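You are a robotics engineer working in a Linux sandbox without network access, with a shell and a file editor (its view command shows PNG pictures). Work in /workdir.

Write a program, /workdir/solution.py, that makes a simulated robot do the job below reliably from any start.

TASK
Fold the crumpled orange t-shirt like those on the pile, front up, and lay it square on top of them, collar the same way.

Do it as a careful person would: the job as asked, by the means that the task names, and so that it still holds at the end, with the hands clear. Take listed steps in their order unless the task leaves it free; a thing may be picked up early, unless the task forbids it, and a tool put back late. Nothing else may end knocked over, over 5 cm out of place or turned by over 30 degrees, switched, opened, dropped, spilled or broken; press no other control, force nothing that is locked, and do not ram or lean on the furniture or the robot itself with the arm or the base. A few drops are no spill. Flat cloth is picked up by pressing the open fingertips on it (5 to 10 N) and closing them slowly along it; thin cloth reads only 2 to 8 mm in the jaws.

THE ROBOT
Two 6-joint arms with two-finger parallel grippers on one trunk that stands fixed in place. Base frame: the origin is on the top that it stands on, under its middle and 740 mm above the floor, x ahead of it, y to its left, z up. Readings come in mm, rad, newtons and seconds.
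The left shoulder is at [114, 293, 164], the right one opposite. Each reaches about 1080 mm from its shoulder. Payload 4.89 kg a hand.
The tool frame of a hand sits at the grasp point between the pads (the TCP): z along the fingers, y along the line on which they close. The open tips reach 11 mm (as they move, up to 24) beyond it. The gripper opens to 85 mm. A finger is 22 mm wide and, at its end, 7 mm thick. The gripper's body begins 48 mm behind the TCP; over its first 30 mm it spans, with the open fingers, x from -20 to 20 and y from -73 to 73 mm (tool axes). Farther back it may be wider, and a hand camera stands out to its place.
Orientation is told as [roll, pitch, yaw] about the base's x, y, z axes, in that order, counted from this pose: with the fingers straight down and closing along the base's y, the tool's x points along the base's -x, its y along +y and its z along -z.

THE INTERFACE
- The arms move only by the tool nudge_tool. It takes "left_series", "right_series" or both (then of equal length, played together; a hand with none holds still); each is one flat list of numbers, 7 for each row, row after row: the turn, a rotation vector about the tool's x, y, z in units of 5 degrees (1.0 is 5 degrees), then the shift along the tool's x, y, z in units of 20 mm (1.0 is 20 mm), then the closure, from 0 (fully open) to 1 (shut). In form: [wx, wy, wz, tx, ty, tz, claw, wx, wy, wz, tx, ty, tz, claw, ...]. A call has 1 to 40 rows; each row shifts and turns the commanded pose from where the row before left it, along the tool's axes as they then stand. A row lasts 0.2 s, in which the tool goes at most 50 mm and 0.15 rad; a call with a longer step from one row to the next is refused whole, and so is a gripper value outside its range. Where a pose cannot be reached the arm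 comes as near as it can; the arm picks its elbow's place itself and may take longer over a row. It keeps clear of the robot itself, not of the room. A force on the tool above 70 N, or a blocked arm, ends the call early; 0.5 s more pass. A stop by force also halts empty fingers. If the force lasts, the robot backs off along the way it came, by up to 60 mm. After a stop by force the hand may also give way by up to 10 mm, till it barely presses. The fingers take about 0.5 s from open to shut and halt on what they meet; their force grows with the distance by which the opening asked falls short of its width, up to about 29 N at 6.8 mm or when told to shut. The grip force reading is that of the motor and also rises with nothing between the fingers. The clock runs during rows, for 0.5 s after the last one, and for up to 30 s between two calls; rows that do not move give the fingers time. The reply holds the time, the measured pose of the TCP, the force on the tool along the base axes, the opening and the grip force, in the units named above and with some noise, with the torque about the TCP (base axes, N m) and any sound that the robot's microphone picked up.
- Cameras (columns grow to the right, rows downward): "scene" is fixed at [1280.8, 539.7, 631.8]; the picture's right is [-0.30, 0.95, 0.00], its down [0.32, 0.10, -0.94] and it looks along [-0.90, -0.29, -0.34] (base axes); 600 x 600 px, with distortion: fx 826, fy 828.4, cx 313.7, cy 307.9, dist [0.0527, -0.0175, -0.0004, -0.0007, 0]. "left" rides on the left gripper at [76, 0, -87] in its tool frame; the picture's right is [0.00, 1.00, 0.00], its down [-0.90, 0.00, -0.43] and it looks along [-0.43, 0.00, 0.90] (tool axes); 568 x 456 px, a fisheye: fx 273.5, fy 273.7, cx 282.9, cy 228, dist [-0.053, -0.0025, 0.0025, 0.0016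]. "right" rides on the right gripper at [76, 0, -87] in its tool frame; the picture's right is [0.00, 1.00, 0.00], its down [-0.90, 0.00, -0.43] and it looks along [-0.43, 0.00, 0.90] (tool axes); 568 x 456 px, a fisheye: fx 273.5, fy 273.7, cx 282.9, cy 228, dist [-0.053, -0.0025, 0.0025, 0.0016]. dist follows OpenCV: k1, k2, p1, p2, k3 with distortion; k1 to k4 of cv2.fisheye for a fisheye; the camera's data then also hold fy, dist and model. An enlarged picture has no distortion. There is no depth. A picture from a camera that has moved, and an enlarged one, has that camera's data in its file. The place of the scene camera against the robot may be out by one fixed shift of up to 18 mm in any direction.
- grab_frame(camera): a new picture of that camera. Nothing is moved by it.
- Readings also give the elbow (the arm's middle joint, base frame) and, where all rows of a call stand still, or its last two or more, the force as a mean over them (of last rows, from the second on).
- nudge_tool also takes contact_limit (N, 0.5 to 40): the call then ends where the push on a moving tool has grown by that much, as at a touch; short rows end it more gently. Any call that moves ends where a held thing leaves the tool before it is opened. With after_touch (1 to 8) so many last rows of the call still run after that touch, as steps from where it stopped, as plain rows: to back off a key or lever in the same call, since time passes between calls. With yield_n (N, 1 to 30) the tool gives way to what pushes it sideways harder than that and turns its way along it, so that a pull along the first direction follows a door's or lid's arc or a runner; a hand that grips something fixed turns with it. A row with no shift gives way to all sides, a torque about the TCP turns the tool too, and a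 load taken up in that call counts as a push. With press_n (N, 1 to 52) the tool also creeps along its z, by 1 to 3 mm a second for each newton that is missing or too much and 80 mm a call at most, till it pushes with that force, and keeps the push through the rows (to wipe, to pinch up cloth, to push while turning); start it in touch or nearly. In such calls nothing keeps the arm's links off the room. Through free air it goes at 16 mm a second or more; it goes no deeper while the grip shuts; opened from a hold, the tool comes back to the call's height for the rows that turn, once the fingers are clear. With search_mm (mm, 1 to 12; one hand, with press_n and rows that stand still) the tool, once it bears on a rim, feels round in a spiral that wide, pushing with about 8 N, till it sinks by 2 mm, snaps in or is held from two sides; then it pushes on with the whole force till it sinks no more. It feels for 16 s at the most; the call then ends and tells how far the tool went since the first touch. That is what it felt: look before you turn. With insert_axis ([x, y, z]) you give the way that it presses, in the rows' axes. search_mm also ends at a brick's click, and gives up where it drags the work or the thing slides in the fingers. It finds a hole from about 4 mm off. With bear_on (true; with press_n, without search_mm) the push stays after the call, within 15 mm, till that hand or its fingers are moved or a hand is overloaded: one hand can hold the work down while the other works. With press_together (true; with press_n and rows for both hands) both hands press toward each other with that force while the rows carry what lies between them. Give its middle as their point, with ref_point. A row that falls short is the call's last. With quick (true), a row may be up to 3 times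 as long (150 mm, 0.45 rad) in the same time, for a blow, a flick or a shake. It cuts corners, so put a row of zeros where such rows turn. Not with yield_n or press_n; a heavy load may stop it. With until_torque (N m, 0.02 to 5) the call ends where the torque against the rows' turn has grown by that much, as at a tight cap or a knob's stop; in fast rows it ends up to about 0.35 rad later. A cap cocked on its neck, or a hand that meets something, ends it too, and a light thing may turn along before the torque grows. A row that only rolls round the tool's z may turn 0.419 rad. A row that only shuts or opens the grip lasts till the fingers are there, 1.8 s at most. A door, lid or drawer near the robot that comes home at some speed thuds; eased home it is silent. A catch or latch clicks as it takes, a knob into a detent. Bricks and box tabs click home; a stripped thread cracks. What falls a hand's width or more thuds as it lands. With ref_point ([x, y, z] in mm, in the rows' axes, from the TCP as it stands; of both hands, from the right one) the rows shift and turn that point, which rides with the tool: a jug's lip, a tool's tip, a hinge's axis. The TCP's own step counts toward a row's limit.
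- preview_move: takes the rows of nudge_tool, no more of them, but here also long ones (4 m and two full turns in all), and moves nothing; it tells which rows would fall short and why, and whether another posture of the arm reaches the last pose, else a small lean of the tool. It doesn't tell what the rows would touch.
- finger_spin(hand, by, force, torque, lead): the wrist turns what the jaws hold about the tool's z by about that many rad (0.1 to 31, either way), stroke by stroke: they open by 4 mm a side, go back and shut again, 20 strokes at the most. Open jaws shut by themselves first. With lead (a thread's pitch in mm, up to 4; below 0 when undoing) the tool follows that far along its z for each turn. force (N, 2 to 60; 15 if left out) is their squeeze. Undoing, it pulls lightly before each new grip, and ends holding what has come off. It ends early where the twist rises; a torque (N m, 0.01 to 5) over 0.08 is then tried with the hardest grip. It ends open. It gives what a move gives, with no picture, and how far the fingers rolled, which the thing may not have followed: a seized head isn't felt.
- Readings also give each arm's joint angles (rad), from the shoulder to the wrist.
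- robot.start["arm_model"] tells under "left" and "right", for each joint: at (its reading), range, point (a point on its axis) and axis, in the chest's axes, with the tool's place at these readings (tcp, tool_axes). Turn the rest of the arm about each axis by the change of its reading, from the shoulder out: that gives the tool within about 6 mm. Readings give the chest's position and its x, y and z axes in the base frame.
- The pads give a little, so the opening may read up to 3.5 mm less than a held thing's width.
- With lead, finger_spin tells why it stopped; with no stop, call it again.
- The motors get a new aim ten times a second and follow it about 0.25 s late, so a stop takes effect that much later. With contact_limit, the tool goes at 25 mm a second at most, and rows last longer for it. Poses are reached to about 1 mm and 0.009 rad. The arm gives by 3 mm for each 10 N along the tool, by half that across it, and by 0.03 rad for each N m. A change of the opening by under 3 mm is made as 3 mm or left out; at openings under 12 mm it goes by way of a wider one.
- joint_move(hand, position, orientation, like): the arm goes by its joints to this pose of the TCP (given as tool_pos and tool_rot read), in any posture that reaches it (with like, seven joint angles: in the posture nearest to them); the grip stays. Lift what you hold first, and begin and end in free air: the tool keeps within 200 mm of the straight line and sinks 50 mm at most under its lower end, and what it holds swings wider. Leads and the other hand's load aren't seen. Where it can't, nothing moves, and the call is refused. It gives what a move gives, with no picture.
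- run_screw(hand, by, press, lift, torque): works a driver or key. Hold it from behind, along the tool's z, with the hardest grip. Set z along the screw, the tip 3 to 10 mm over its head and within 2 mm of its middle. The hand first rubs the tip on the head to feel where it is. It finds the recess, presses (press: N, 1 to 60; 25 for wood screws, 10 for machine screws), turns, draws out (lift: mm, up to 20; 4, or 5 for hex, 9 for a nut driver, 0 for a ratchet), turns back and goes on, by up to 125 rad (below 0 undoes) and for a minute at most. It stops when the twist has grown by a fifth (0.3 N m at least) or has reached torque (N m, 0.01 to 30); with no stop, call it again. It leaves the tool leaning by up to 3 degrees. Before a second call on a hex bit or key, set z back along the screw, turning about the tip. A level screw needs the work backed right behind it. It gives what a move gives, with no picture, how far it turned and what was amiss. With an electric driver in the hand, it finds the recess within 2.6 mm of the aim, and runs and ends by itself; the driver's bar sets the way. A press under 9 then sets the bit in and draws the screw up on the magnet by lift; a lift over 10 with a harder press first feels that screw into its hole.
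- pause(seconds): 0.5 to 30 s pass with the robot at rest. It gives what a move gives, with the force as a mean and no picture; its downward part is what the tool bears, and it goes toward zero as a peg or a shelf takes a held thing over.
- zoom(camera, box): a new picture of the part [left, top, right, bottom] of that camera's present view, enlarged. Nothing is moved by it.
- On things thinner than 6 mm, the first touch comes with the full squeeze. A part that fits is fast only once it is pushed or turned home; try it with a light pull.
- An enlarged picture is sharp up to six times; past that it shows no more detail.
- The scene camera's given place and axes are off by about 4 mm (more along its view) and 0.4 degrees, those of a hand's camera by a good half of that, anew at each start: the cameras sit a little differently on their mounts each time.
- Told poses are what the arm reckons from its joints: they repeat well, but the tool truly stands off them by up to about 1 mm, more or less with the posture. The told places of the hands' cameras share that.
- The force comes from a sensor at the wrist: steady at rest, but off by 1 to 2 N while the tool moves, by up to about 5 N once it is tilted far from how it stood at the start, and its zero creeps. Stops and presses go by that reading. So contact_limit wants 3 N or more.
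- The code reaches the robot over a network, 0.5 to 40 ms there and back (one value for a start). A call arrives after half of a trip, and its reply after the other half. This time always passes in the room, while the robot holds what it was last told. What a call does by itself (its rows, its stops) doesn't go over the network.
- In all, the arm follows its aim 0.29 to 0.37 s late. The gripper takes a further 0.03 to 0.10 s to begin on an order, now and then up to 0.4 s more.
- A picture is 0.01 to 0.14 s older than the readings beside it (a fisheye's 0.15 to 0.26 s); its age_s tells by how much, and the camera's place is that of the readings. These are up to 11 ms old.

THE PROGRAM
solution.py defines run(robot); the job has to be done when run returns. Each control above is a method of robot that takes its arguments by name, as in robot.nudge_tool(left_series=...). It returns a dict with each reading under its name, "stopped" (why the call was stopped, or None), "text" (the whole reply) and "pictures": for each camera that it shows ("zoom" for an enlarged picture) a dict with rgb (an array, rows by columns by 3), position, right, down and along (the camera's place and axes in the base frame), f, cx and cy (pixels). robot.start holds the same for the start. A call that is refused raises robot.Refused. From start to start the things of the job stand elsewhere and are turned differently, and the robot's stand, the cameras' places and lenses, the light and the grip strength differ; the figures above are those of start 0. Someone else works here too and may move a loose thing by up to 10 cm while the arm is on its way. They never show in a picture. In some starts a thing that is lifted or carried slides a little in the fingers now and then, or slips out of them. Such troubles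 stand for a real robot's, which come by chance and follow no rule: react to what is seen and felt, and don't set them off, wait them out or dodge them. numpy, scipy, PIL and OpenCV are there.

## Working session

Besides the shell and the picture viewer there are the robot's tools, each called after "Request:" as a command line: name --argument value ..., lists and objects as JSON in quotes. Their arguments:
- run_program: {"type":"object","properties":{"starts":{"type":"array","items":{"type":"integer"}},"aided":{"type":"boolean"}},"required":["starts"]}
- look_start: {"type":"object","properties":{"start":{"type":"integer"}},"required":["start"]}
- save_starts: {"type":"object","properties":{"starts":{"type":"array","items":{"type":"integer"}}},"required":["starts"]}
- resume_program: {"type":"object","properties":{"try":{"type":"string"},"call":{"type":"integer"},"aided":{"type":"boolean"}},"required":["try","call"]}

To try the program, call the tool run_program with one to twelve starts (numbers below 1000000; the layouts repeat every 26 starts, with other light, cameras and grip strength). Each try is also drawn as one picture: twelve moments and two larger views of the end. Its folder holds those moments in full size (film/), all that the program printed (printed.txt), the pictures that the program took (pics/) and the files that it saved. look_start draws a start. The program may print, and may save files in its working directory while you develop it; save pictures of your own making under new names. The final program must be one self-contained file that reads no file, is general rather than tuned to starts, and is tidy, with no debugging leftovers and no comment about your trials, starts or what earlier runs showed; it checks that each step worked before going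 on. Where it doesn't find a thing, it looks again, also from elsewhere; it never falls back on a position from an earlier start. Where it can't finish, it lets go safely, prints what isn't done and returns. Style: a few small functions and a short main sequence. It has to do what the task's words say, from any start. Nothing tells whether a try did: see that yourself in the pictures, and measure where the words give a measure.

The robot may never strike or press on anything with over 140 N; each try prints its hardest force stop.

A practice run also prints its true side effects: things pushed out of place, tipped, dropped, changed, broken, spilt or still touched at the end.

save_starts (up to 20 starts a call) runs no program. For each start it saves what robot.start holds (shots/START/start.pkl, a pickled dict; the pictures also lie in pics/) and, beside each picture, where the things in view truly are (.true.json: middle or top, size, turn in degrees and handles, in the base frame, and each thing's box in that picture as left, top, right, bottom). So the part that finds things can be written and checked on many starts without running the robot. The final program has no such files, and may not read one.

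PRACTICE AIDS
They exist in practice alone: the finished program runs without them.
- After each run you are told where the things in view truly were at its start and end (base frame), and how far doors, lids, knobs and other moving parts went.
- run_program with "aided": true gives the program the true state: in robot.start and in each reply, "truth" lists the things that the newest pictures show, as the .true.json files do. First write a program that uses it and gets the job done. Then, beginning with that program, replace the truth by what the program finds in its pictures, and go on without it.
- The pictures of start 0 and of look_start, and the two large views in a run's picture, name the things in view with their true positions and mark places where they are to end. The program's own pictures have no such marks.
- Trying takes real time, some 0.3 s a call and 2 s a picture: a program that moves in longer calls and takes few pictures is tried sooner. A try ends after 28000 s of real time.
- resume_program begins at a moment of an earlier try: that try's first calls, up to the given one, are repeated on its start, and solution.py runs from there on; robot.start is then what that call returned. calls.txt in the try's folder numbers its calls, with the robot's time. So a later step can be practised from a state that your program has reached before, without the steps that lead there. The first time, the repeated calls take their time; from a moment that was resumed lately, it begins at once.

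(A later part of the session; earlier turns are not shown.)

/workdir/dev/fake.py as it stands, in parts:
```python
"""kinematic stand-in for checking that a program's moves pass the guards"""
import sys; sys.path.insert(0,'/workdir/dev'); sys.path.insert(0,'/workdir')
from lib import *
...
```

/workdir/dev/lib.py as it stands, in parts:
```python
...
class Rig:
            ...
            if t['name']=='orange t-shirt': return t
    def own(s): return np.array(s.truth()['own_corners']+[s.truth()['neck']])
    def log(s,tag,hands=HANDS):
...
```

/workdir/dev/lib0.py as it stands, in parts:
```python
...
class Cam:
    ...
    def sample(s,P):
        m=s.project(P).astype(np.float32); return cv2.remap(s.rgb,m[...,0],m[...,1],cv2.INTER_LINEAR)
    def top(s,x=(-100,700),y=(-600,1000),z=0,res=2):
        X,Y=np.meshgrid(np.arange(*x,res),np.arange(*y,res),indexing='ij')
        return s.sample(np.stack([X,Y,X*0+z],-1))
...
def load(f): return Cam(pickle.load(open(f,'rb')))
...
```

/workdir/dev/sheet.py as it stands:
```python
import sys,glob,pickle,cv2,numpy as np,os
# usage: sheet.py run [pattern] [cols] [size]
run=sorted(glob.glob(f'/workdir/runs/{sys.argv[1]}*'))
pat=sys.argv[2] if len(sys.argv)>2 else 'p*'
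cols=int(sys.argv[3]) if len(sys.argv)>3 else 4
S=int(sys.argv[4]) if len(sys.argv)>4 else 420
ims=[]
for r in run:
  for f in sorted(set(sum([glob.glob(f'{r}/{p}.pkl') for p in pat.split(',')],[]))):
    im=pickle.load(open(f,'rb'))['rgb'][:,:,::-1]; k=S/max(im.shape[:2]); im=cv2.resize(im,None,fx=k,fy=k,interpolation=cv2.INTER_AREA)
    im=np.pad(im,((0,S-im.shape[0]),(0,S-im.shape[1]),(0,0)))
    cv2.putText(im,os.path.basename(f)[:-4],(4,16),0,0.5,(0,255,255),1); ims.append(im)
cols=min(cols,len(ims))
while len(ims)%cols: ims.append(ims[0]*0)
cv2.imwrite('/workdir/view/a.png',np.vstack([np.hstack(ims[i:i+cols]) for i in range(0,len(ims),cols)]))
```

View /workdir/view/a.png

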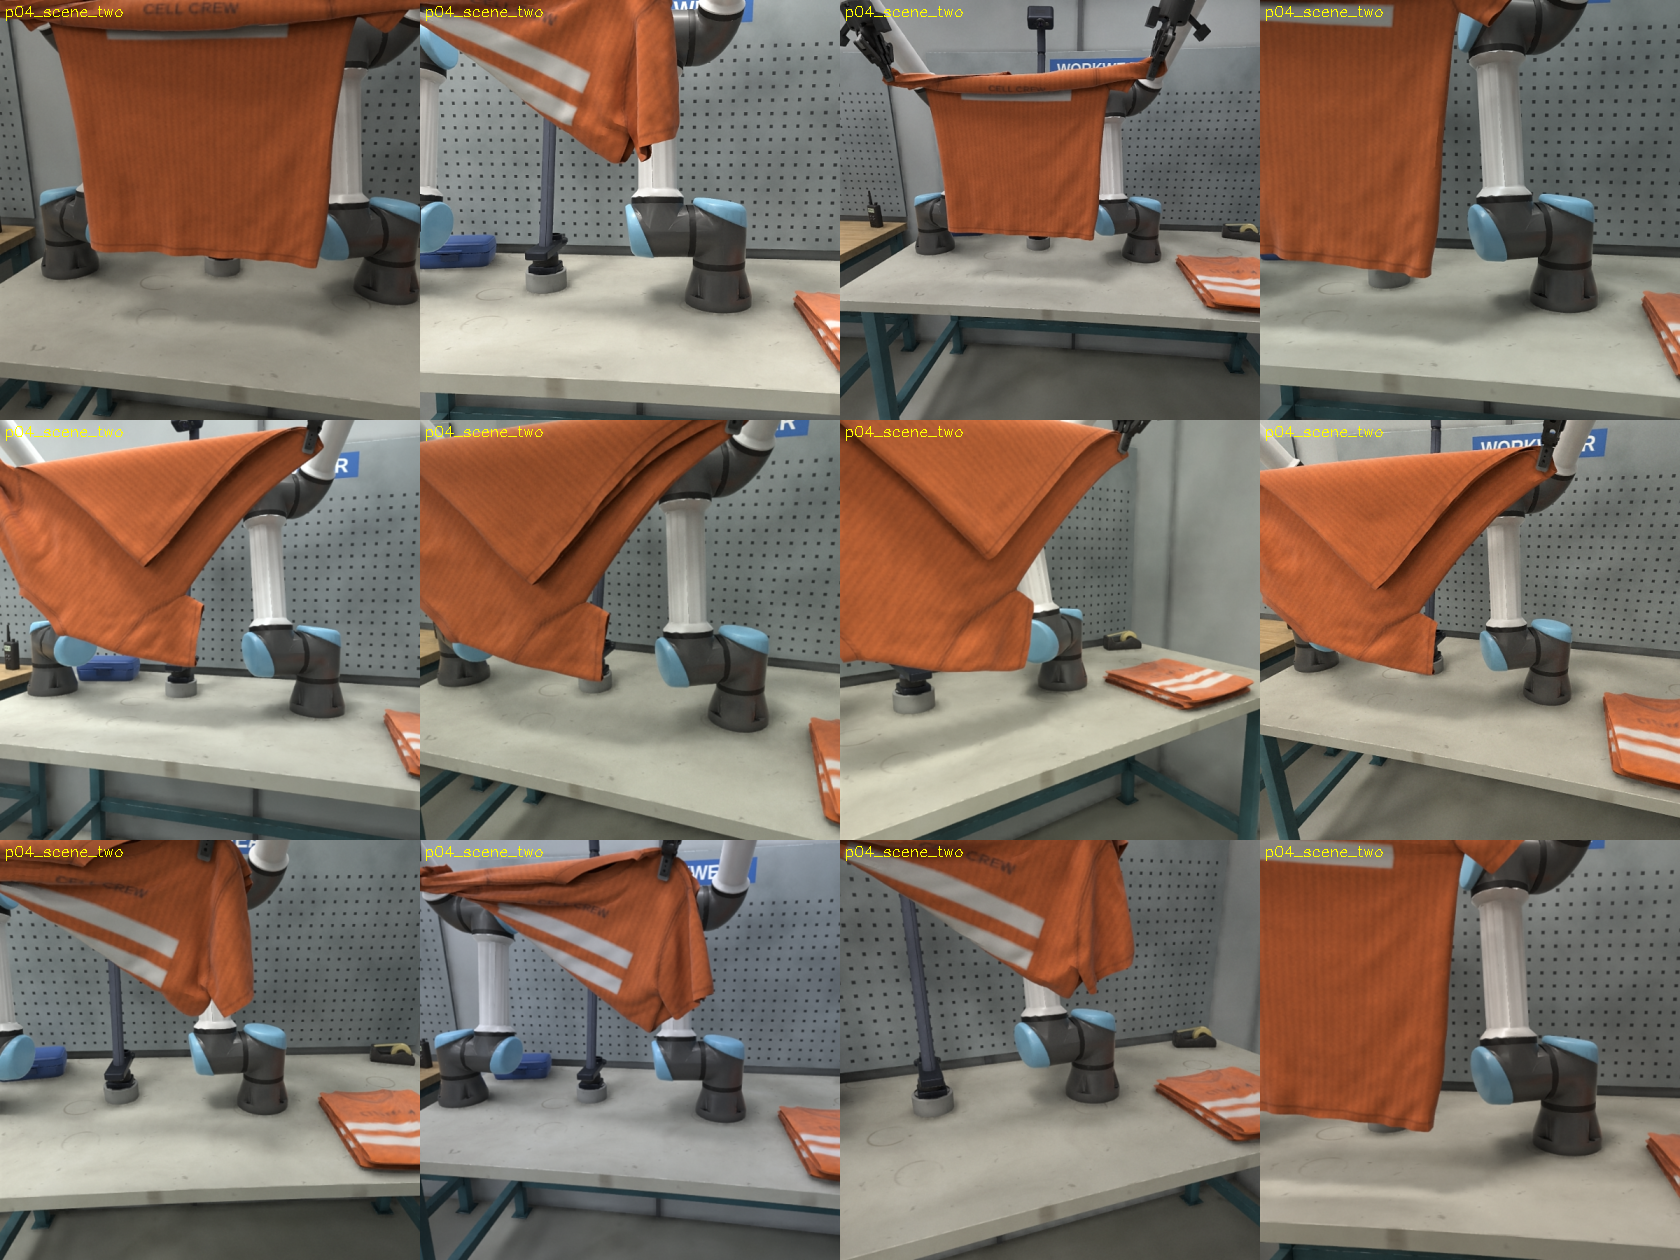

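```bash
cd /workdir && for d in runs/009*; do awk '{printf "%.1f ", $2-p; p=$2} END {print ""}' $d/calls.txt; done; cat > dev/tops.py <<'E'
import sys,glob; sys.path.insert(0,'/workdir/dev')
from lib import *
# tops.py runglob pattern cols res [x0 x1 y0 y1 z]
a=sys.argv; cols=int(a[3]); res=float(a[4]); b=[float(x) for x in a[5:]] or [0,560,-450,450,5]
ims=[]
for r in sum([sorted(glob.glob(f'/workdir/runs/{x}')) for x in a[1].split(',')],[]):
  for f in sorted(set(sum([glob.glob(f'{r}/{p}.pkl') for p in a[2].split(',')],[]))):
    c=load(f); im=c.top(b[0:2],b[2:4],b[4],res)[:,:,::-1].copy()
    for x in np.arange(np.ceil(b[0]/100)*100,b[1],100):
        for y in np.arange(np.ceil(b[2]/100)*100,b[3],100): cv2.drawMarker(im,(int((y-b[2])/res),int((x-b[0])/res)),(255,0,0),0,9 if y==0 else 4)
    t=c.d.get('truth')
    if t:
        for n,p in zip(['H1','H2','S2','S1','N'],t['own_corners']+[t['neck']]):
            q=(int((p[1]-b[2])/res),int((p[0]-b[0])/res)); cv2.circle(im,q,2,(0,255,0),-1); cv2.putText(im,n,q,0,.4,(0,255,0),1)
    cv2.putText(im,r.split('start')[-1]+' '+os.path.basename(f)[:-4],(4,14),0,0.45,(0,255,255),1); ims.append(im)
cols=min(cols,len(ims))
while len(ims)%cols: ims.append(ims[0]*0)
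cv2.imwrite('/workdir/view/b.png',np.vstack([np.hstack(ims[i:i+cols]) for i in range(0,len(ims),cols)]))
E
python3 dev/tops.py '009_start1008,009_start1015,009_start17,009_start18' 'p05*,p06*' 2 1.5; python3 dev/sheet.py '009_start1[08]' 'p00*,p02*,p03*' 6 300
```

```text
2.5 1.7 7.1 3.8 1.0 1.0 1.0 1.0 0.0 0.0 1.0 2.9 0.0 1.7 0.0 11.5 3.8 4.0 0.0 4.3 1.8 2.9 0.0 0.0 0.0 
2.5 1.7 7.2 3.9 1.0 1.1 1.0 1.0 0.0 0.0 1.1 3.0 0.0 1.7 0.0 11.5 3.2 3.3 0.0 4.4 2.5 2.9 0.0 0.0 0.1 
2.7 1.7 7.3 3.9 1.0 1.0 1.0 1.0 0.0 0.0 1.1 2.9 0.0 1.7 0.0 11.7 3.8 3.4 0.1 4.3 1.8 2.9 0.0 0.0 0.1 
2.4 1.7 6.9 3.8 1.0 1.1 1.0 1.0 0.1 0.0 1.1 3.2 0.1 1.7 0.1 7.5 3.9 3.8 0.1 4.5 1.9 3.0 0.0 0.1 0.0 
2.7 1.7 3.1 3.8 1.0 1.0 1.1 1.0 0.0 0.1 1.0 2.7 0.1 1.7 0.0 6.9 3.6 4.2 0.0 4.3 1.9 2.9 0.1 0.0 0.1 
2.5 1.6 7.3 3.6 1.0 1.0 1.0 1.1 0.0 0.0 1.0 3.5 0.0 1.6 0.0 11.5 3.6 4.4 0.0 4.2 2.2 2.9 0.0 0.0 0.0 
2.5 1.7 2.9 3.7 1.0 1.1 1.0 1.0 0.1 0.0 1.1 2.8 0.0 1.7 0.0 7.3 3.5 4.3 0.0 4.3 1.9 2.9 0.0 0.1 0.0 
2.3 1.6 7.1 3.6 1.0 1.0 1.0 1.0 0.0 0.1 1.0 2.6 0.0 1.7 0.0 6.8 4.4 4.5 0.0 4.2 2.7 2.9 0.0 0.0 0.0 
2.2 1.7 6.8 3.8 1.0 1.0 1.1 1.0 0.0 0.1 1.0 2.9 0.0 1.6 0.0 11.4 3.5 3.2 0.1 4.2 2.9 2.8 0.0 0.1 0.0 
2.5 1.7 6.8 3.9 1.0 1.1 1.0 1.0 0.1 0.0 1.0 3.0 0.1 1.7 0.0 11.5 3.0 3.4 0.0 4.3 2.4 2.9 0.0 0.1 0.0 
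2.6 1.7 7.1 4.2 1.0 1.0 1.1 1.0 0.0 0.0 1.0 2.9 0.0 1.6 0.0 15.7 2.7 3.1 0.1 4.2 1.4 2.8 0.0 0.1 0.0 
2.8 1.7 7.1 3.7 1.1 1.0 1.0 1.0 0.1 0.0 1.1 2.9 0.0 1.8 0.0 7.0 4.7 4.0 0.1 4.3 1.9 3.0 0.0 0.0 0.1 
```

View /workdir/view/b.png

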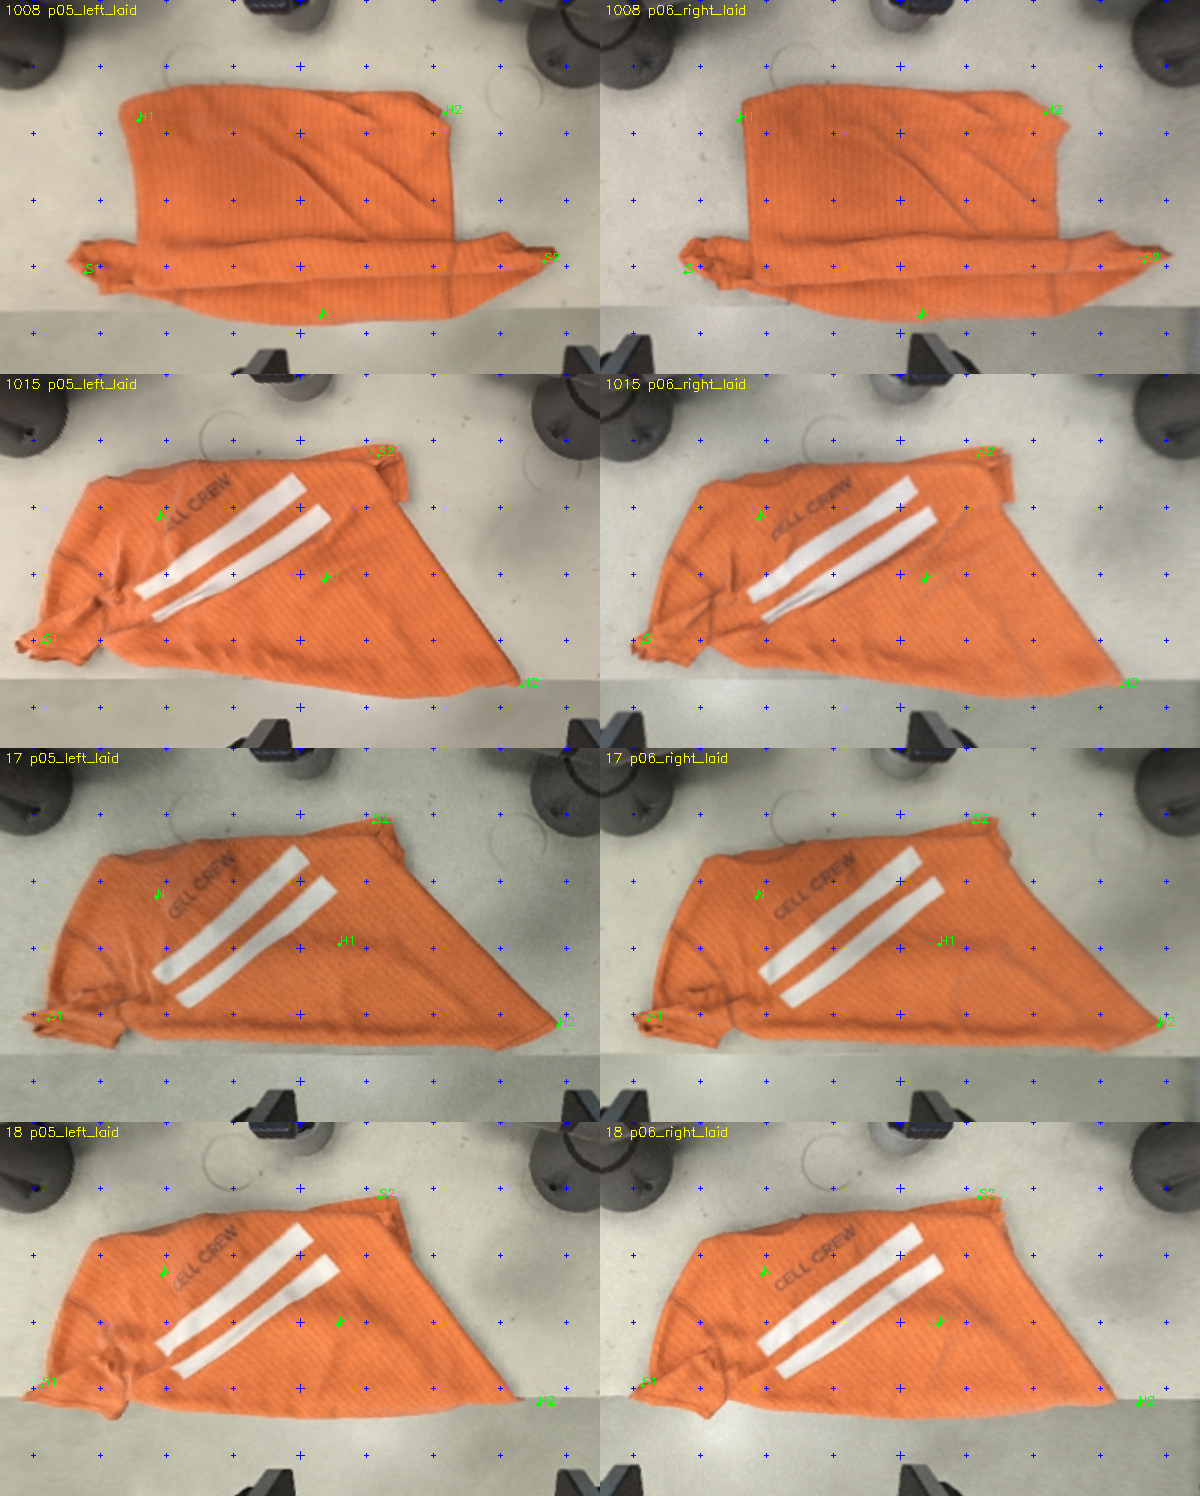

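View /workdir/view/a.png

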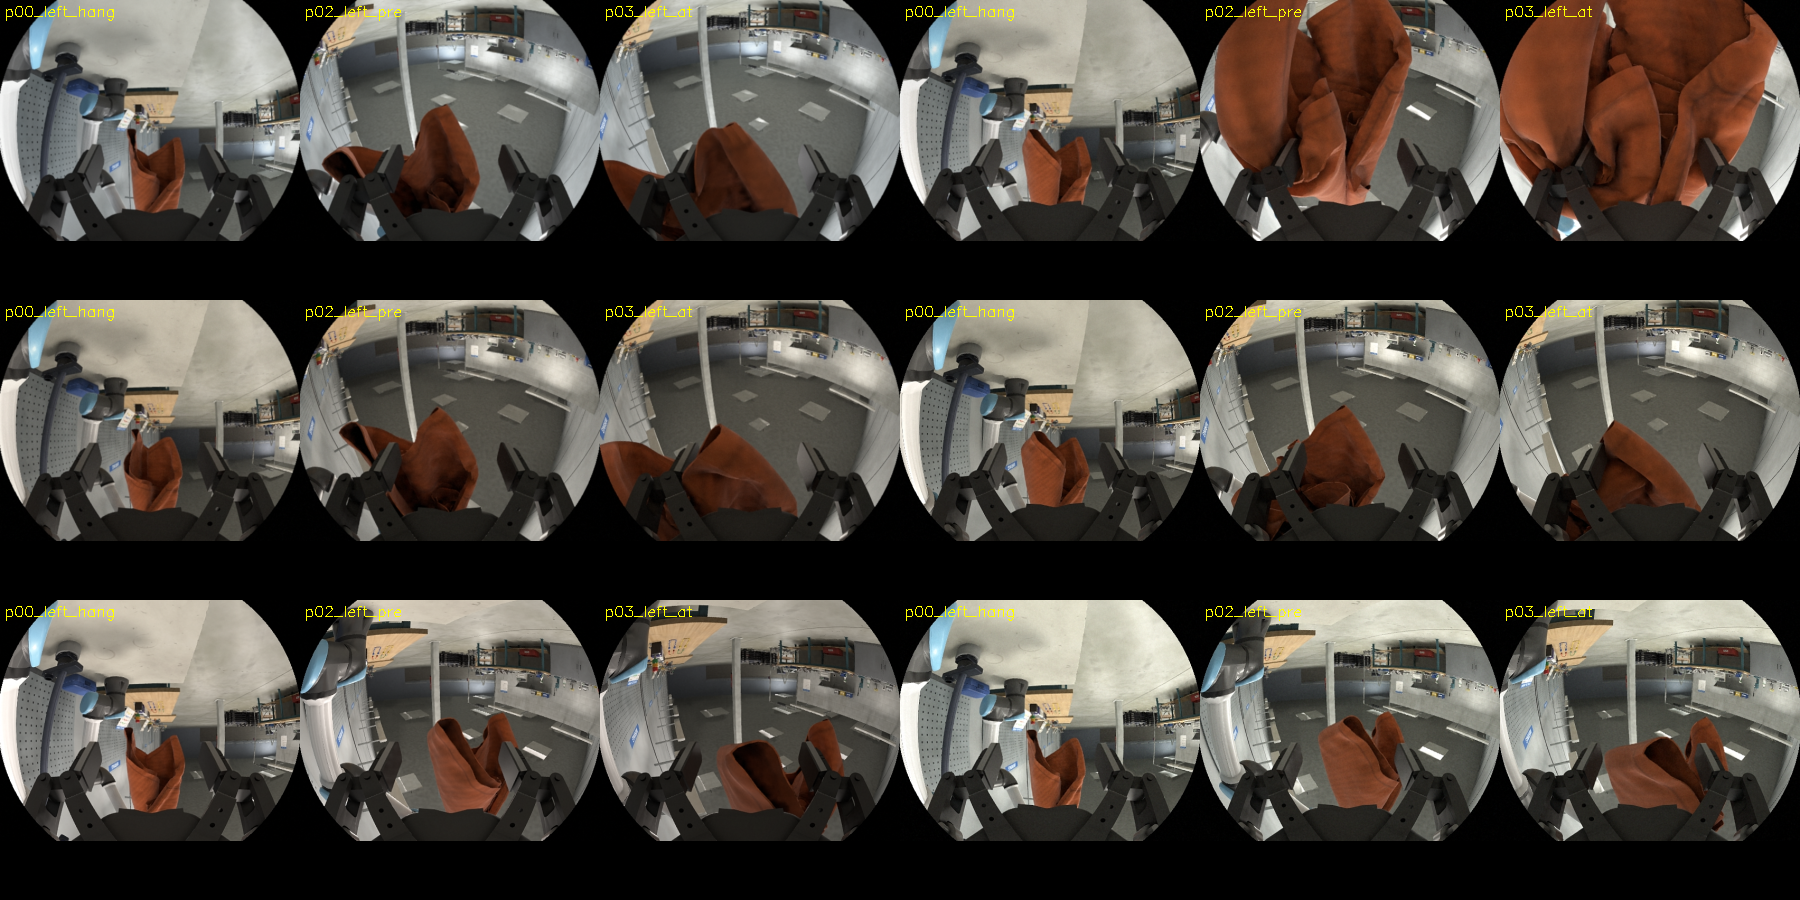

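```bash
cd /workdir/dev && python3 -c "
from lib import *
ims=[]
for k in (1015,18):
    c=load(f'../runs/009_start{k}/p04_scene_two.pkl'); t=c.d['truth']; print(t['own_corners'],t['neck'],c.d['tcp']['left'][0])
    Z,Y=np.meshgrid(np.arange(680,80,-1.),np.arange(-450,450,1.),indexing='ij')
    im=c.sample(np.stack([Z*0+322,Y,Z],-1))[:,:,::-1].copy()
    for n,p in zip(['H1','H2','S2','S1','N'],t['own_corners']+[t['neck']]):
        q=(int(p[1]+450),int(680-p[2])); cv2.circle(im,q,2,(0,255,0),-1); cv2.putText(im,n,q,0,.4,(0,255,0),1)
    for a in range(0,900,100):
        for b in range(0,600,100): cv2.drawMarker(im,(a,b),(255,0,0),0,6)
    ims.append(im)
cv2.imwrite('../view/b.png',np.hstack(ims))
"
```

```text
[[361.0, 47.0, 378.0], [332.0, 416.0, 600.0], [306.0, 121.0, 153.0], [329.0, -381.0, 594.0]] [336.0, -231.0, 275.0] [329.4 390.  619.2]
[[367.0, 50.0, 369.0], [326.0, 416.0, 592.0], [303.0, 122.0, 144.0], [328.0, -388.0, 592.0]] [343.0, -231.0, 269.0] [330.7 394.4 620.5]
```

View /workdir/view/b.png

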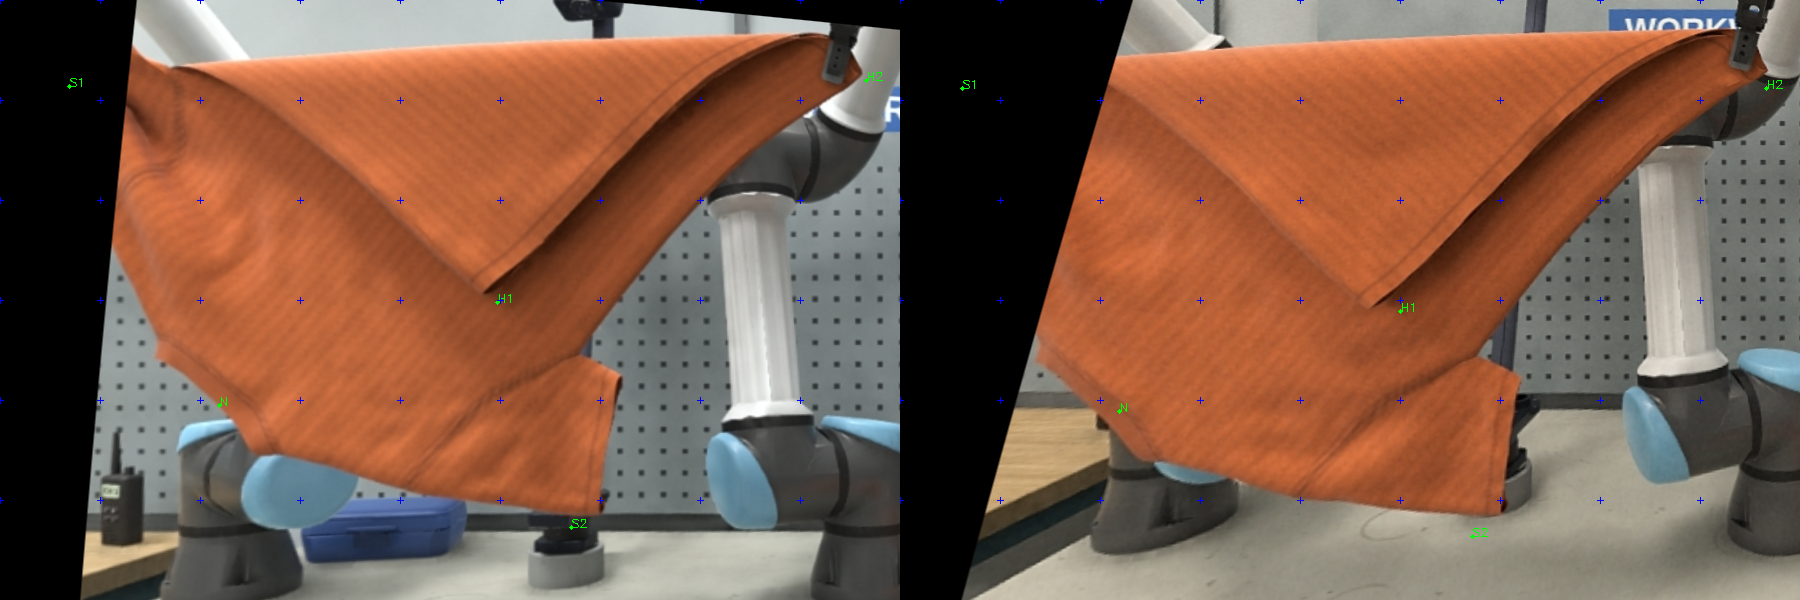

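```bash
cd /workdir && ls -la . dev runs | head -120 && cat dev/core.py
```

```text
.:
total 40
drwxr-xr-x  8 agent agent 4096 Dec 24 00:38 .
drwxr-xr-x 22 root  root  4096 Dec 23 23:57 ..
drwxr-xr-x  3 agent agent 4096 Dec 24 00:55 dev
drwxr-xr-x  2 agent agent 4096 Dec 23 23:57 pics
drwxr-xr-x 26 agent agent 4096 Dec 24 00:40 runs
drwxr-xr-x 50 agent agent 4096 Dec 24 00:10 shots
-rw-r--r--  1 agent agent 1879 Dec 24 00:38 solution.py
drwxr-xr-x  3 agent agent 4096 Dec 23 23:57 start0
drwxr-xr-x  2 agent agent 4096 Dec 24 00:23 view

dev:
total 56
drwxr-xr-x 3 agent agent  4096 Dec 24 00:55 .
drwxr-xr-x 8 agent agent  4096 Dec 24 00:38 ..
drwxr-xr-x 2 agent agent  4096 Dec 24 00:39 __pycache__
-rw-r--r-- 1 agent agent  6661 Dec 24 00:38 core.py
-rw-r--r-- 1 agent agent  1966 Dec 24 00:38 fake.py
-rw-r--r-- 1 agent agent  7528 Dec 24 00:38 lib.py
-rw-r--r-- 1 agent agent 11120 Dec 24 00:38 lib0.py
-rw-r--r-- 1 agent agent   579 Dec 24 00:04 mont.py
-rw-r--r-- 1 agent agent   846 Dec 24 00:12 sheet.py
-rw-r--r-- 1 agent agent  1187 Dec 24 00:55 tops.py

runs:
total 104
drwxr-xr-x 26 agent agent 4096 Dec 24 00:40 .
drwxr-xr-x  8 agent agent 4096 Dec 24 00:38 ..
drwxr-xr-x  3 agent agent 4096 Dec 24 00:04 003_start11
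drwxr-xr-x  4 agent agent 4096 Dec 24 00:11 005_start0
drwxr-xr-x  4 agent agent 4096 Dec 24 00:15 006_start1008
drwxr-xr-x  4 agent agent 4096 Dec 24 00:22 007_start1008
drwxr-xr-x  4 agent agent 4096 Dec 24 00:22 007_start18
drwxr-xr-x  4 agent agent 4096 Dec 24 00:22 007_start26
drwxr-xr-x  4 agent agent 4096 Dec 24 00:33 008_start10
drwxr-xr-x  4 agent agent 4096 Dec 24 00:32 008_start1008
drwxr-xr-x  4 agent agent 4096 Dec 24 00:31 008_start11
drwxr-xr-x  4 agent agent 4096 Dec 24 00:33 008_start18
drwxr-xr-x  4 agent agent 4096 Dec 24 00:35 008_start22
drwxr-xr-x  4 agent agent 4096 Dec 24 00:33 008_start26
drwxr-xr-x  4 agent agent 4096 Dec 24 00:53 009_start10
drwxr-xr-x  4 agent agent 4096 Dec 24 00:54 009_start1003
drwxr-xr-x  4 agent agent 4096 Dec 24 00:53 009_start1008
drwxr-xr-x  4 agent agent 4096 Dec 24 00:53 009_start1010
drwxr-xr-x  4 agent agent 4096 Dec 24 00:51 009_start1015
drwxr-xr-x  4 agent agent 4096 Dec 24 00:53 009_start14
drwxr-xr-x  4 agent agent 4096 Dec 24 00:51 009_start17
drwxr-xr-x  4 agent agent 4096 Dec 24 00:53 009_start18
drwxr-xr-x  4 agent agent 4096 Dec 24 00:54 009_start22
drwxr-xr-x  4 agent agent 4096 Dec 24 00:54 009_start26
drwxr-xr-x  4 agent agent 4096 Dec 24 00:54 009_start27
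drwxr-xr-x  4 agent agent 4096 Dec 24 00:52 009_start6
import cv2
import numpy as np
from scipy import ndimage as ndi
from scipy.spatial.transform import Rotation as Rot

HANDS = ("left", "right")
SIDE = {"left": 1, "right": -1}
OTHER = {"left": "right", "right": "left"}
EX, EY, EZ = np.eye(3)
FINGERS_DOWN = np.diag([-1.0, 1, -1])

# The right arm; the left one is its mirror image.
SHOULDER = np.array([60.0, -420, 164])
UPPER_ARM, FOREARM, WRIST_OFFSET, WRIST, TOOL = 425, 392, 134, 100, 242
JOINT_RANGE = np.array([[-2.96, 2.96], [-1.65, 1.95], [0.15, 2.86], [-1.15, 4.76], [0.25, 2.89], [-3.05, 3.05]])
WORKSPACE_X = (-255, 660)
CAMERA_MOUNT = np.array([76.0, 0, -87])


class Setback(Exception):
    """A step did not work out."""


# ---------------------------------------------------------------- geometry

def vec(*values):
    return np.array(values, float)


def norm(v):
    return np.linalg.norm(v, axis=-1)


def unit(v):
    v = np.asarray(v, float)
    return v / (norm(v)[..., None] + 1e-12)


def at(point, z):
    return vec(point[0], point[1], z)


def turn(axis, degrees):
    return Rot.from_rotvec(unit(axis) * np.radians(degrees)).as_matrix()


def tool_axes(fingers, camera_side):
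    z = unit(fingers)
    x = unit(camera_side - z * np.dot(camera_side, z))
    return np.column_stack([x, np.cross(z, x), z])


# ---------------------------------------------------------------- arm model

def mirror(hand):
    return vec(1, -SIDE[hand], 1)


def joints_for(hand, p, R):
    """Joint angles for tool poses (elbow up); NaN where out of reach."""
    m = mirror(hand)
    p, R = np.reshape(p, (-1, 3)) * m, np.reshape(R, (-1, 3, 3)) * np.outer(m, m)
    z = R[:, :, 2]
    w = p - TOOL * z - SHOULDER
    with np.errstate(invalid="ignore"):
        q1 = np.arctan2(w[:, 1], w[:, 0]) - np.arcsin(WRIST_OFFSET / norm(w[:, :2]))
        out = np.column_stack([np.cos(q1), np.sin(q1), 0 * q1])
        across = np.cross(EZ, out)
        a = unit(np.cross(z, across))
        x, y = ((w - WRIST * a) * out).sum(1), w[:, 2] - WRIST * a[:, 2]
        q3 = np.arccos((x * x + y * y - UPPER_ARM ** 2 - FOREARM ** 2) / (2 * UPPER_ARM * FOREARM))
    q2 = np.arctan2(x, y) - np.arctan2(FOREARM * np.sin(q3), UPPER_ARM + FOREARM * np.cos(q3))
    q4 = (q2 + q3 + np.arctan2(a[:, 2], (a * out).sum(1)) + 1.335) % (2 * np.pi) - 1.335
    q5 = np.arccos(np.clip((z * across).sum(1), -1, 1))
    q6 = np.arctan2((a * R[:, :, 1]).sum(1), -(a * R[:, :, 0]).sum(1))
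    return np.column_stack([q1, q2, q3, q4, q5, q6])


def skeleton(hand, q):
    """The arm's corner points from the shoulder to the TCP, and the tool's axes."""
    q1, q2, q3, q4, q5, q6 = np.reshape(q, (-1, 6)).T[:, :, None]
    out = np.cos(q1) * EX + np.sin(q1) * EY
    across = np.cross(EZ, out)

    def ray(angle):
        return np.sin(angle) * out + np.cos(angle) * EZ

    a = ray(q2 + q3 - q4 + np.pi / 2)
    z = np.cos(q5) * across + np.sin(q5) * np.cross(across, a)
    x = np.sin(q6) * np.cross(z, -a) - np.cos(q6) * a
    links = [SHOULDER + 0 * a, 138 * across, UPPER_ARM * ray(q2), -131 * across, FOREARM * ray(q2 + q3),
             127 * across, WRIST * a, TOOL * z]
    m = mirror(hand)
    return np.cumsum(np.stack(links, 1), 1) * m, np.stack([x, np.cross(z, x), z], -1) * np.outer(m, m)


def rod(a, b, radius, count):
    centres = np.linspace(a, b, count, axis=-2)
    return np.concatenate([centres, np.full(centres.shape[:-1] + (1,), radius)], -1)


MAST = np.vstack([rod(vec(0, 0, 110), vec(-190, 0, 860), 18, 22), rod(vec(-80, 0, 100), vec(65, 0, 100), 30, 5),
                  [[-195, 0, 900, 60], [0, 0, 30, 50]]])


def arm_balls(hand, q):
    """Balls (x, y, z, radius) that cover the upper arm, the forearm, the wrist and the gripper."""
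    P, R = skeleton(hand, q)

    def link(i, radius, count):
        return rod(P[:, i], P[:, i + 1], radius, count)

    def on_tool(a, b, radius, count):
        return rod(P[:, 7] + R @ vec(*a), P[:, 7] + R @ vec(*b), radius, count)

    gripper = [on_tool((0, 0, -200), (0, 0, -100), 42, 4), on_tool((0, -48, -62), (0, 48, -62), 24, 4),
               on_tool((86, 0, -105), (86, 0, -105), 32, 1), on_tool((0, 0, -25), (0, 0, 5), 18, 2)]
    return (np.hstack([link(0, 66, 4), link(1, 48, 9), link(2, 66, 3)]), link(3, 42, 9),
            np.hstack([link(4, 48, 4), link(5, 48, 3)]), np.hstack(gripper))


def gap(a, b):
    a, b = a[..., :, None, :], b[..., None, :, :]
    return (norm(a[..., :3] - b[..., :3]) - a[..., 3] - b[..., 3]).min((-1, -2))


def margins(hand, q):
    q = np.reshape(q, (-1, 6))
    upper, fore, wrist, gripper = parts = arm_balls(hand, q)
    whole, end = np.hstack(parts), np.hstack([wrist, gripper])
    foot = rod(at(SHOULDER, 10) * mirror(hand), SHOULDER * mirror(hand), 72, 4)
    return dict(joint=300 * np.minimum(q - JOINT_RANGE[:, 0], JOINT_RANGE[:, 1] - q).min(1),
                back=(whole[..., 0] - whole[..., 3]).min(1) - WORKSPACE_X[0],
                front=WORKSPACE_X[1] - (whole[..., 0] + whole[..., 3]).max(1),
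                table=(whole[:, :-2, 2] - whole[:, :-2, 3]).min(1),
                mast=gap(whole, MAST), foot=gap(end, foot), upper=gap(end, upper), fore=gap(gripper, fore))


def clearance(hand, q):
    """How far (mm) each posture keeps from the joints' ends, the bench, the workspace's bounds and the robot."""
    return np.nan_to_num(np.min(list(margins(hand, q).values()), 0), nan=-999)


def clearance_between(q_left, q_right):
    return gap(np.hstack(arm_balls("left", q_left)), np.hstack(arm_balls("right", q_right)))


# ---------------------------------------------------------------- pictures

class View:
    """A picture together with its camera."""

    def __init__(self, data):
        self.rgb = data["rgb"]
        self.position = np.array(data["position"], float)
        self.axes = np.array([data["right"], data["down"], data["along"]], float)
        self.focal = vec(data["f"], data.get("fy", data["f"]))
        self.centre = vec(data["cx"], data["cy"])
        self.fisheye = data["dist"] if data.get("model") == "fisheye" else None
        self.data = data

    def project(self, points):
        local = (points - self.position) @ self.axes.T
        if self.fisheye is None:
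            return local[..., :2] / np.maximum(local[..., 2:], 1e-3) * self.focal + self.centre
        angle = np.arctan2(norm(local[..., :2]), local[..., 2])
        radius = angle * np.polyval([*self.fisheye[::-1], 1], angle ** 2)
        return unit(local[..., :2]) * radius[..., None] * self.focal + self.centre

    def sample(self, image, points):
        pixels = self.project(points).astype(np.float32)
        return cv2.remap(image, pixels[..., 0], pixels[..., 1], cv2.INTER_LINEAR)
```

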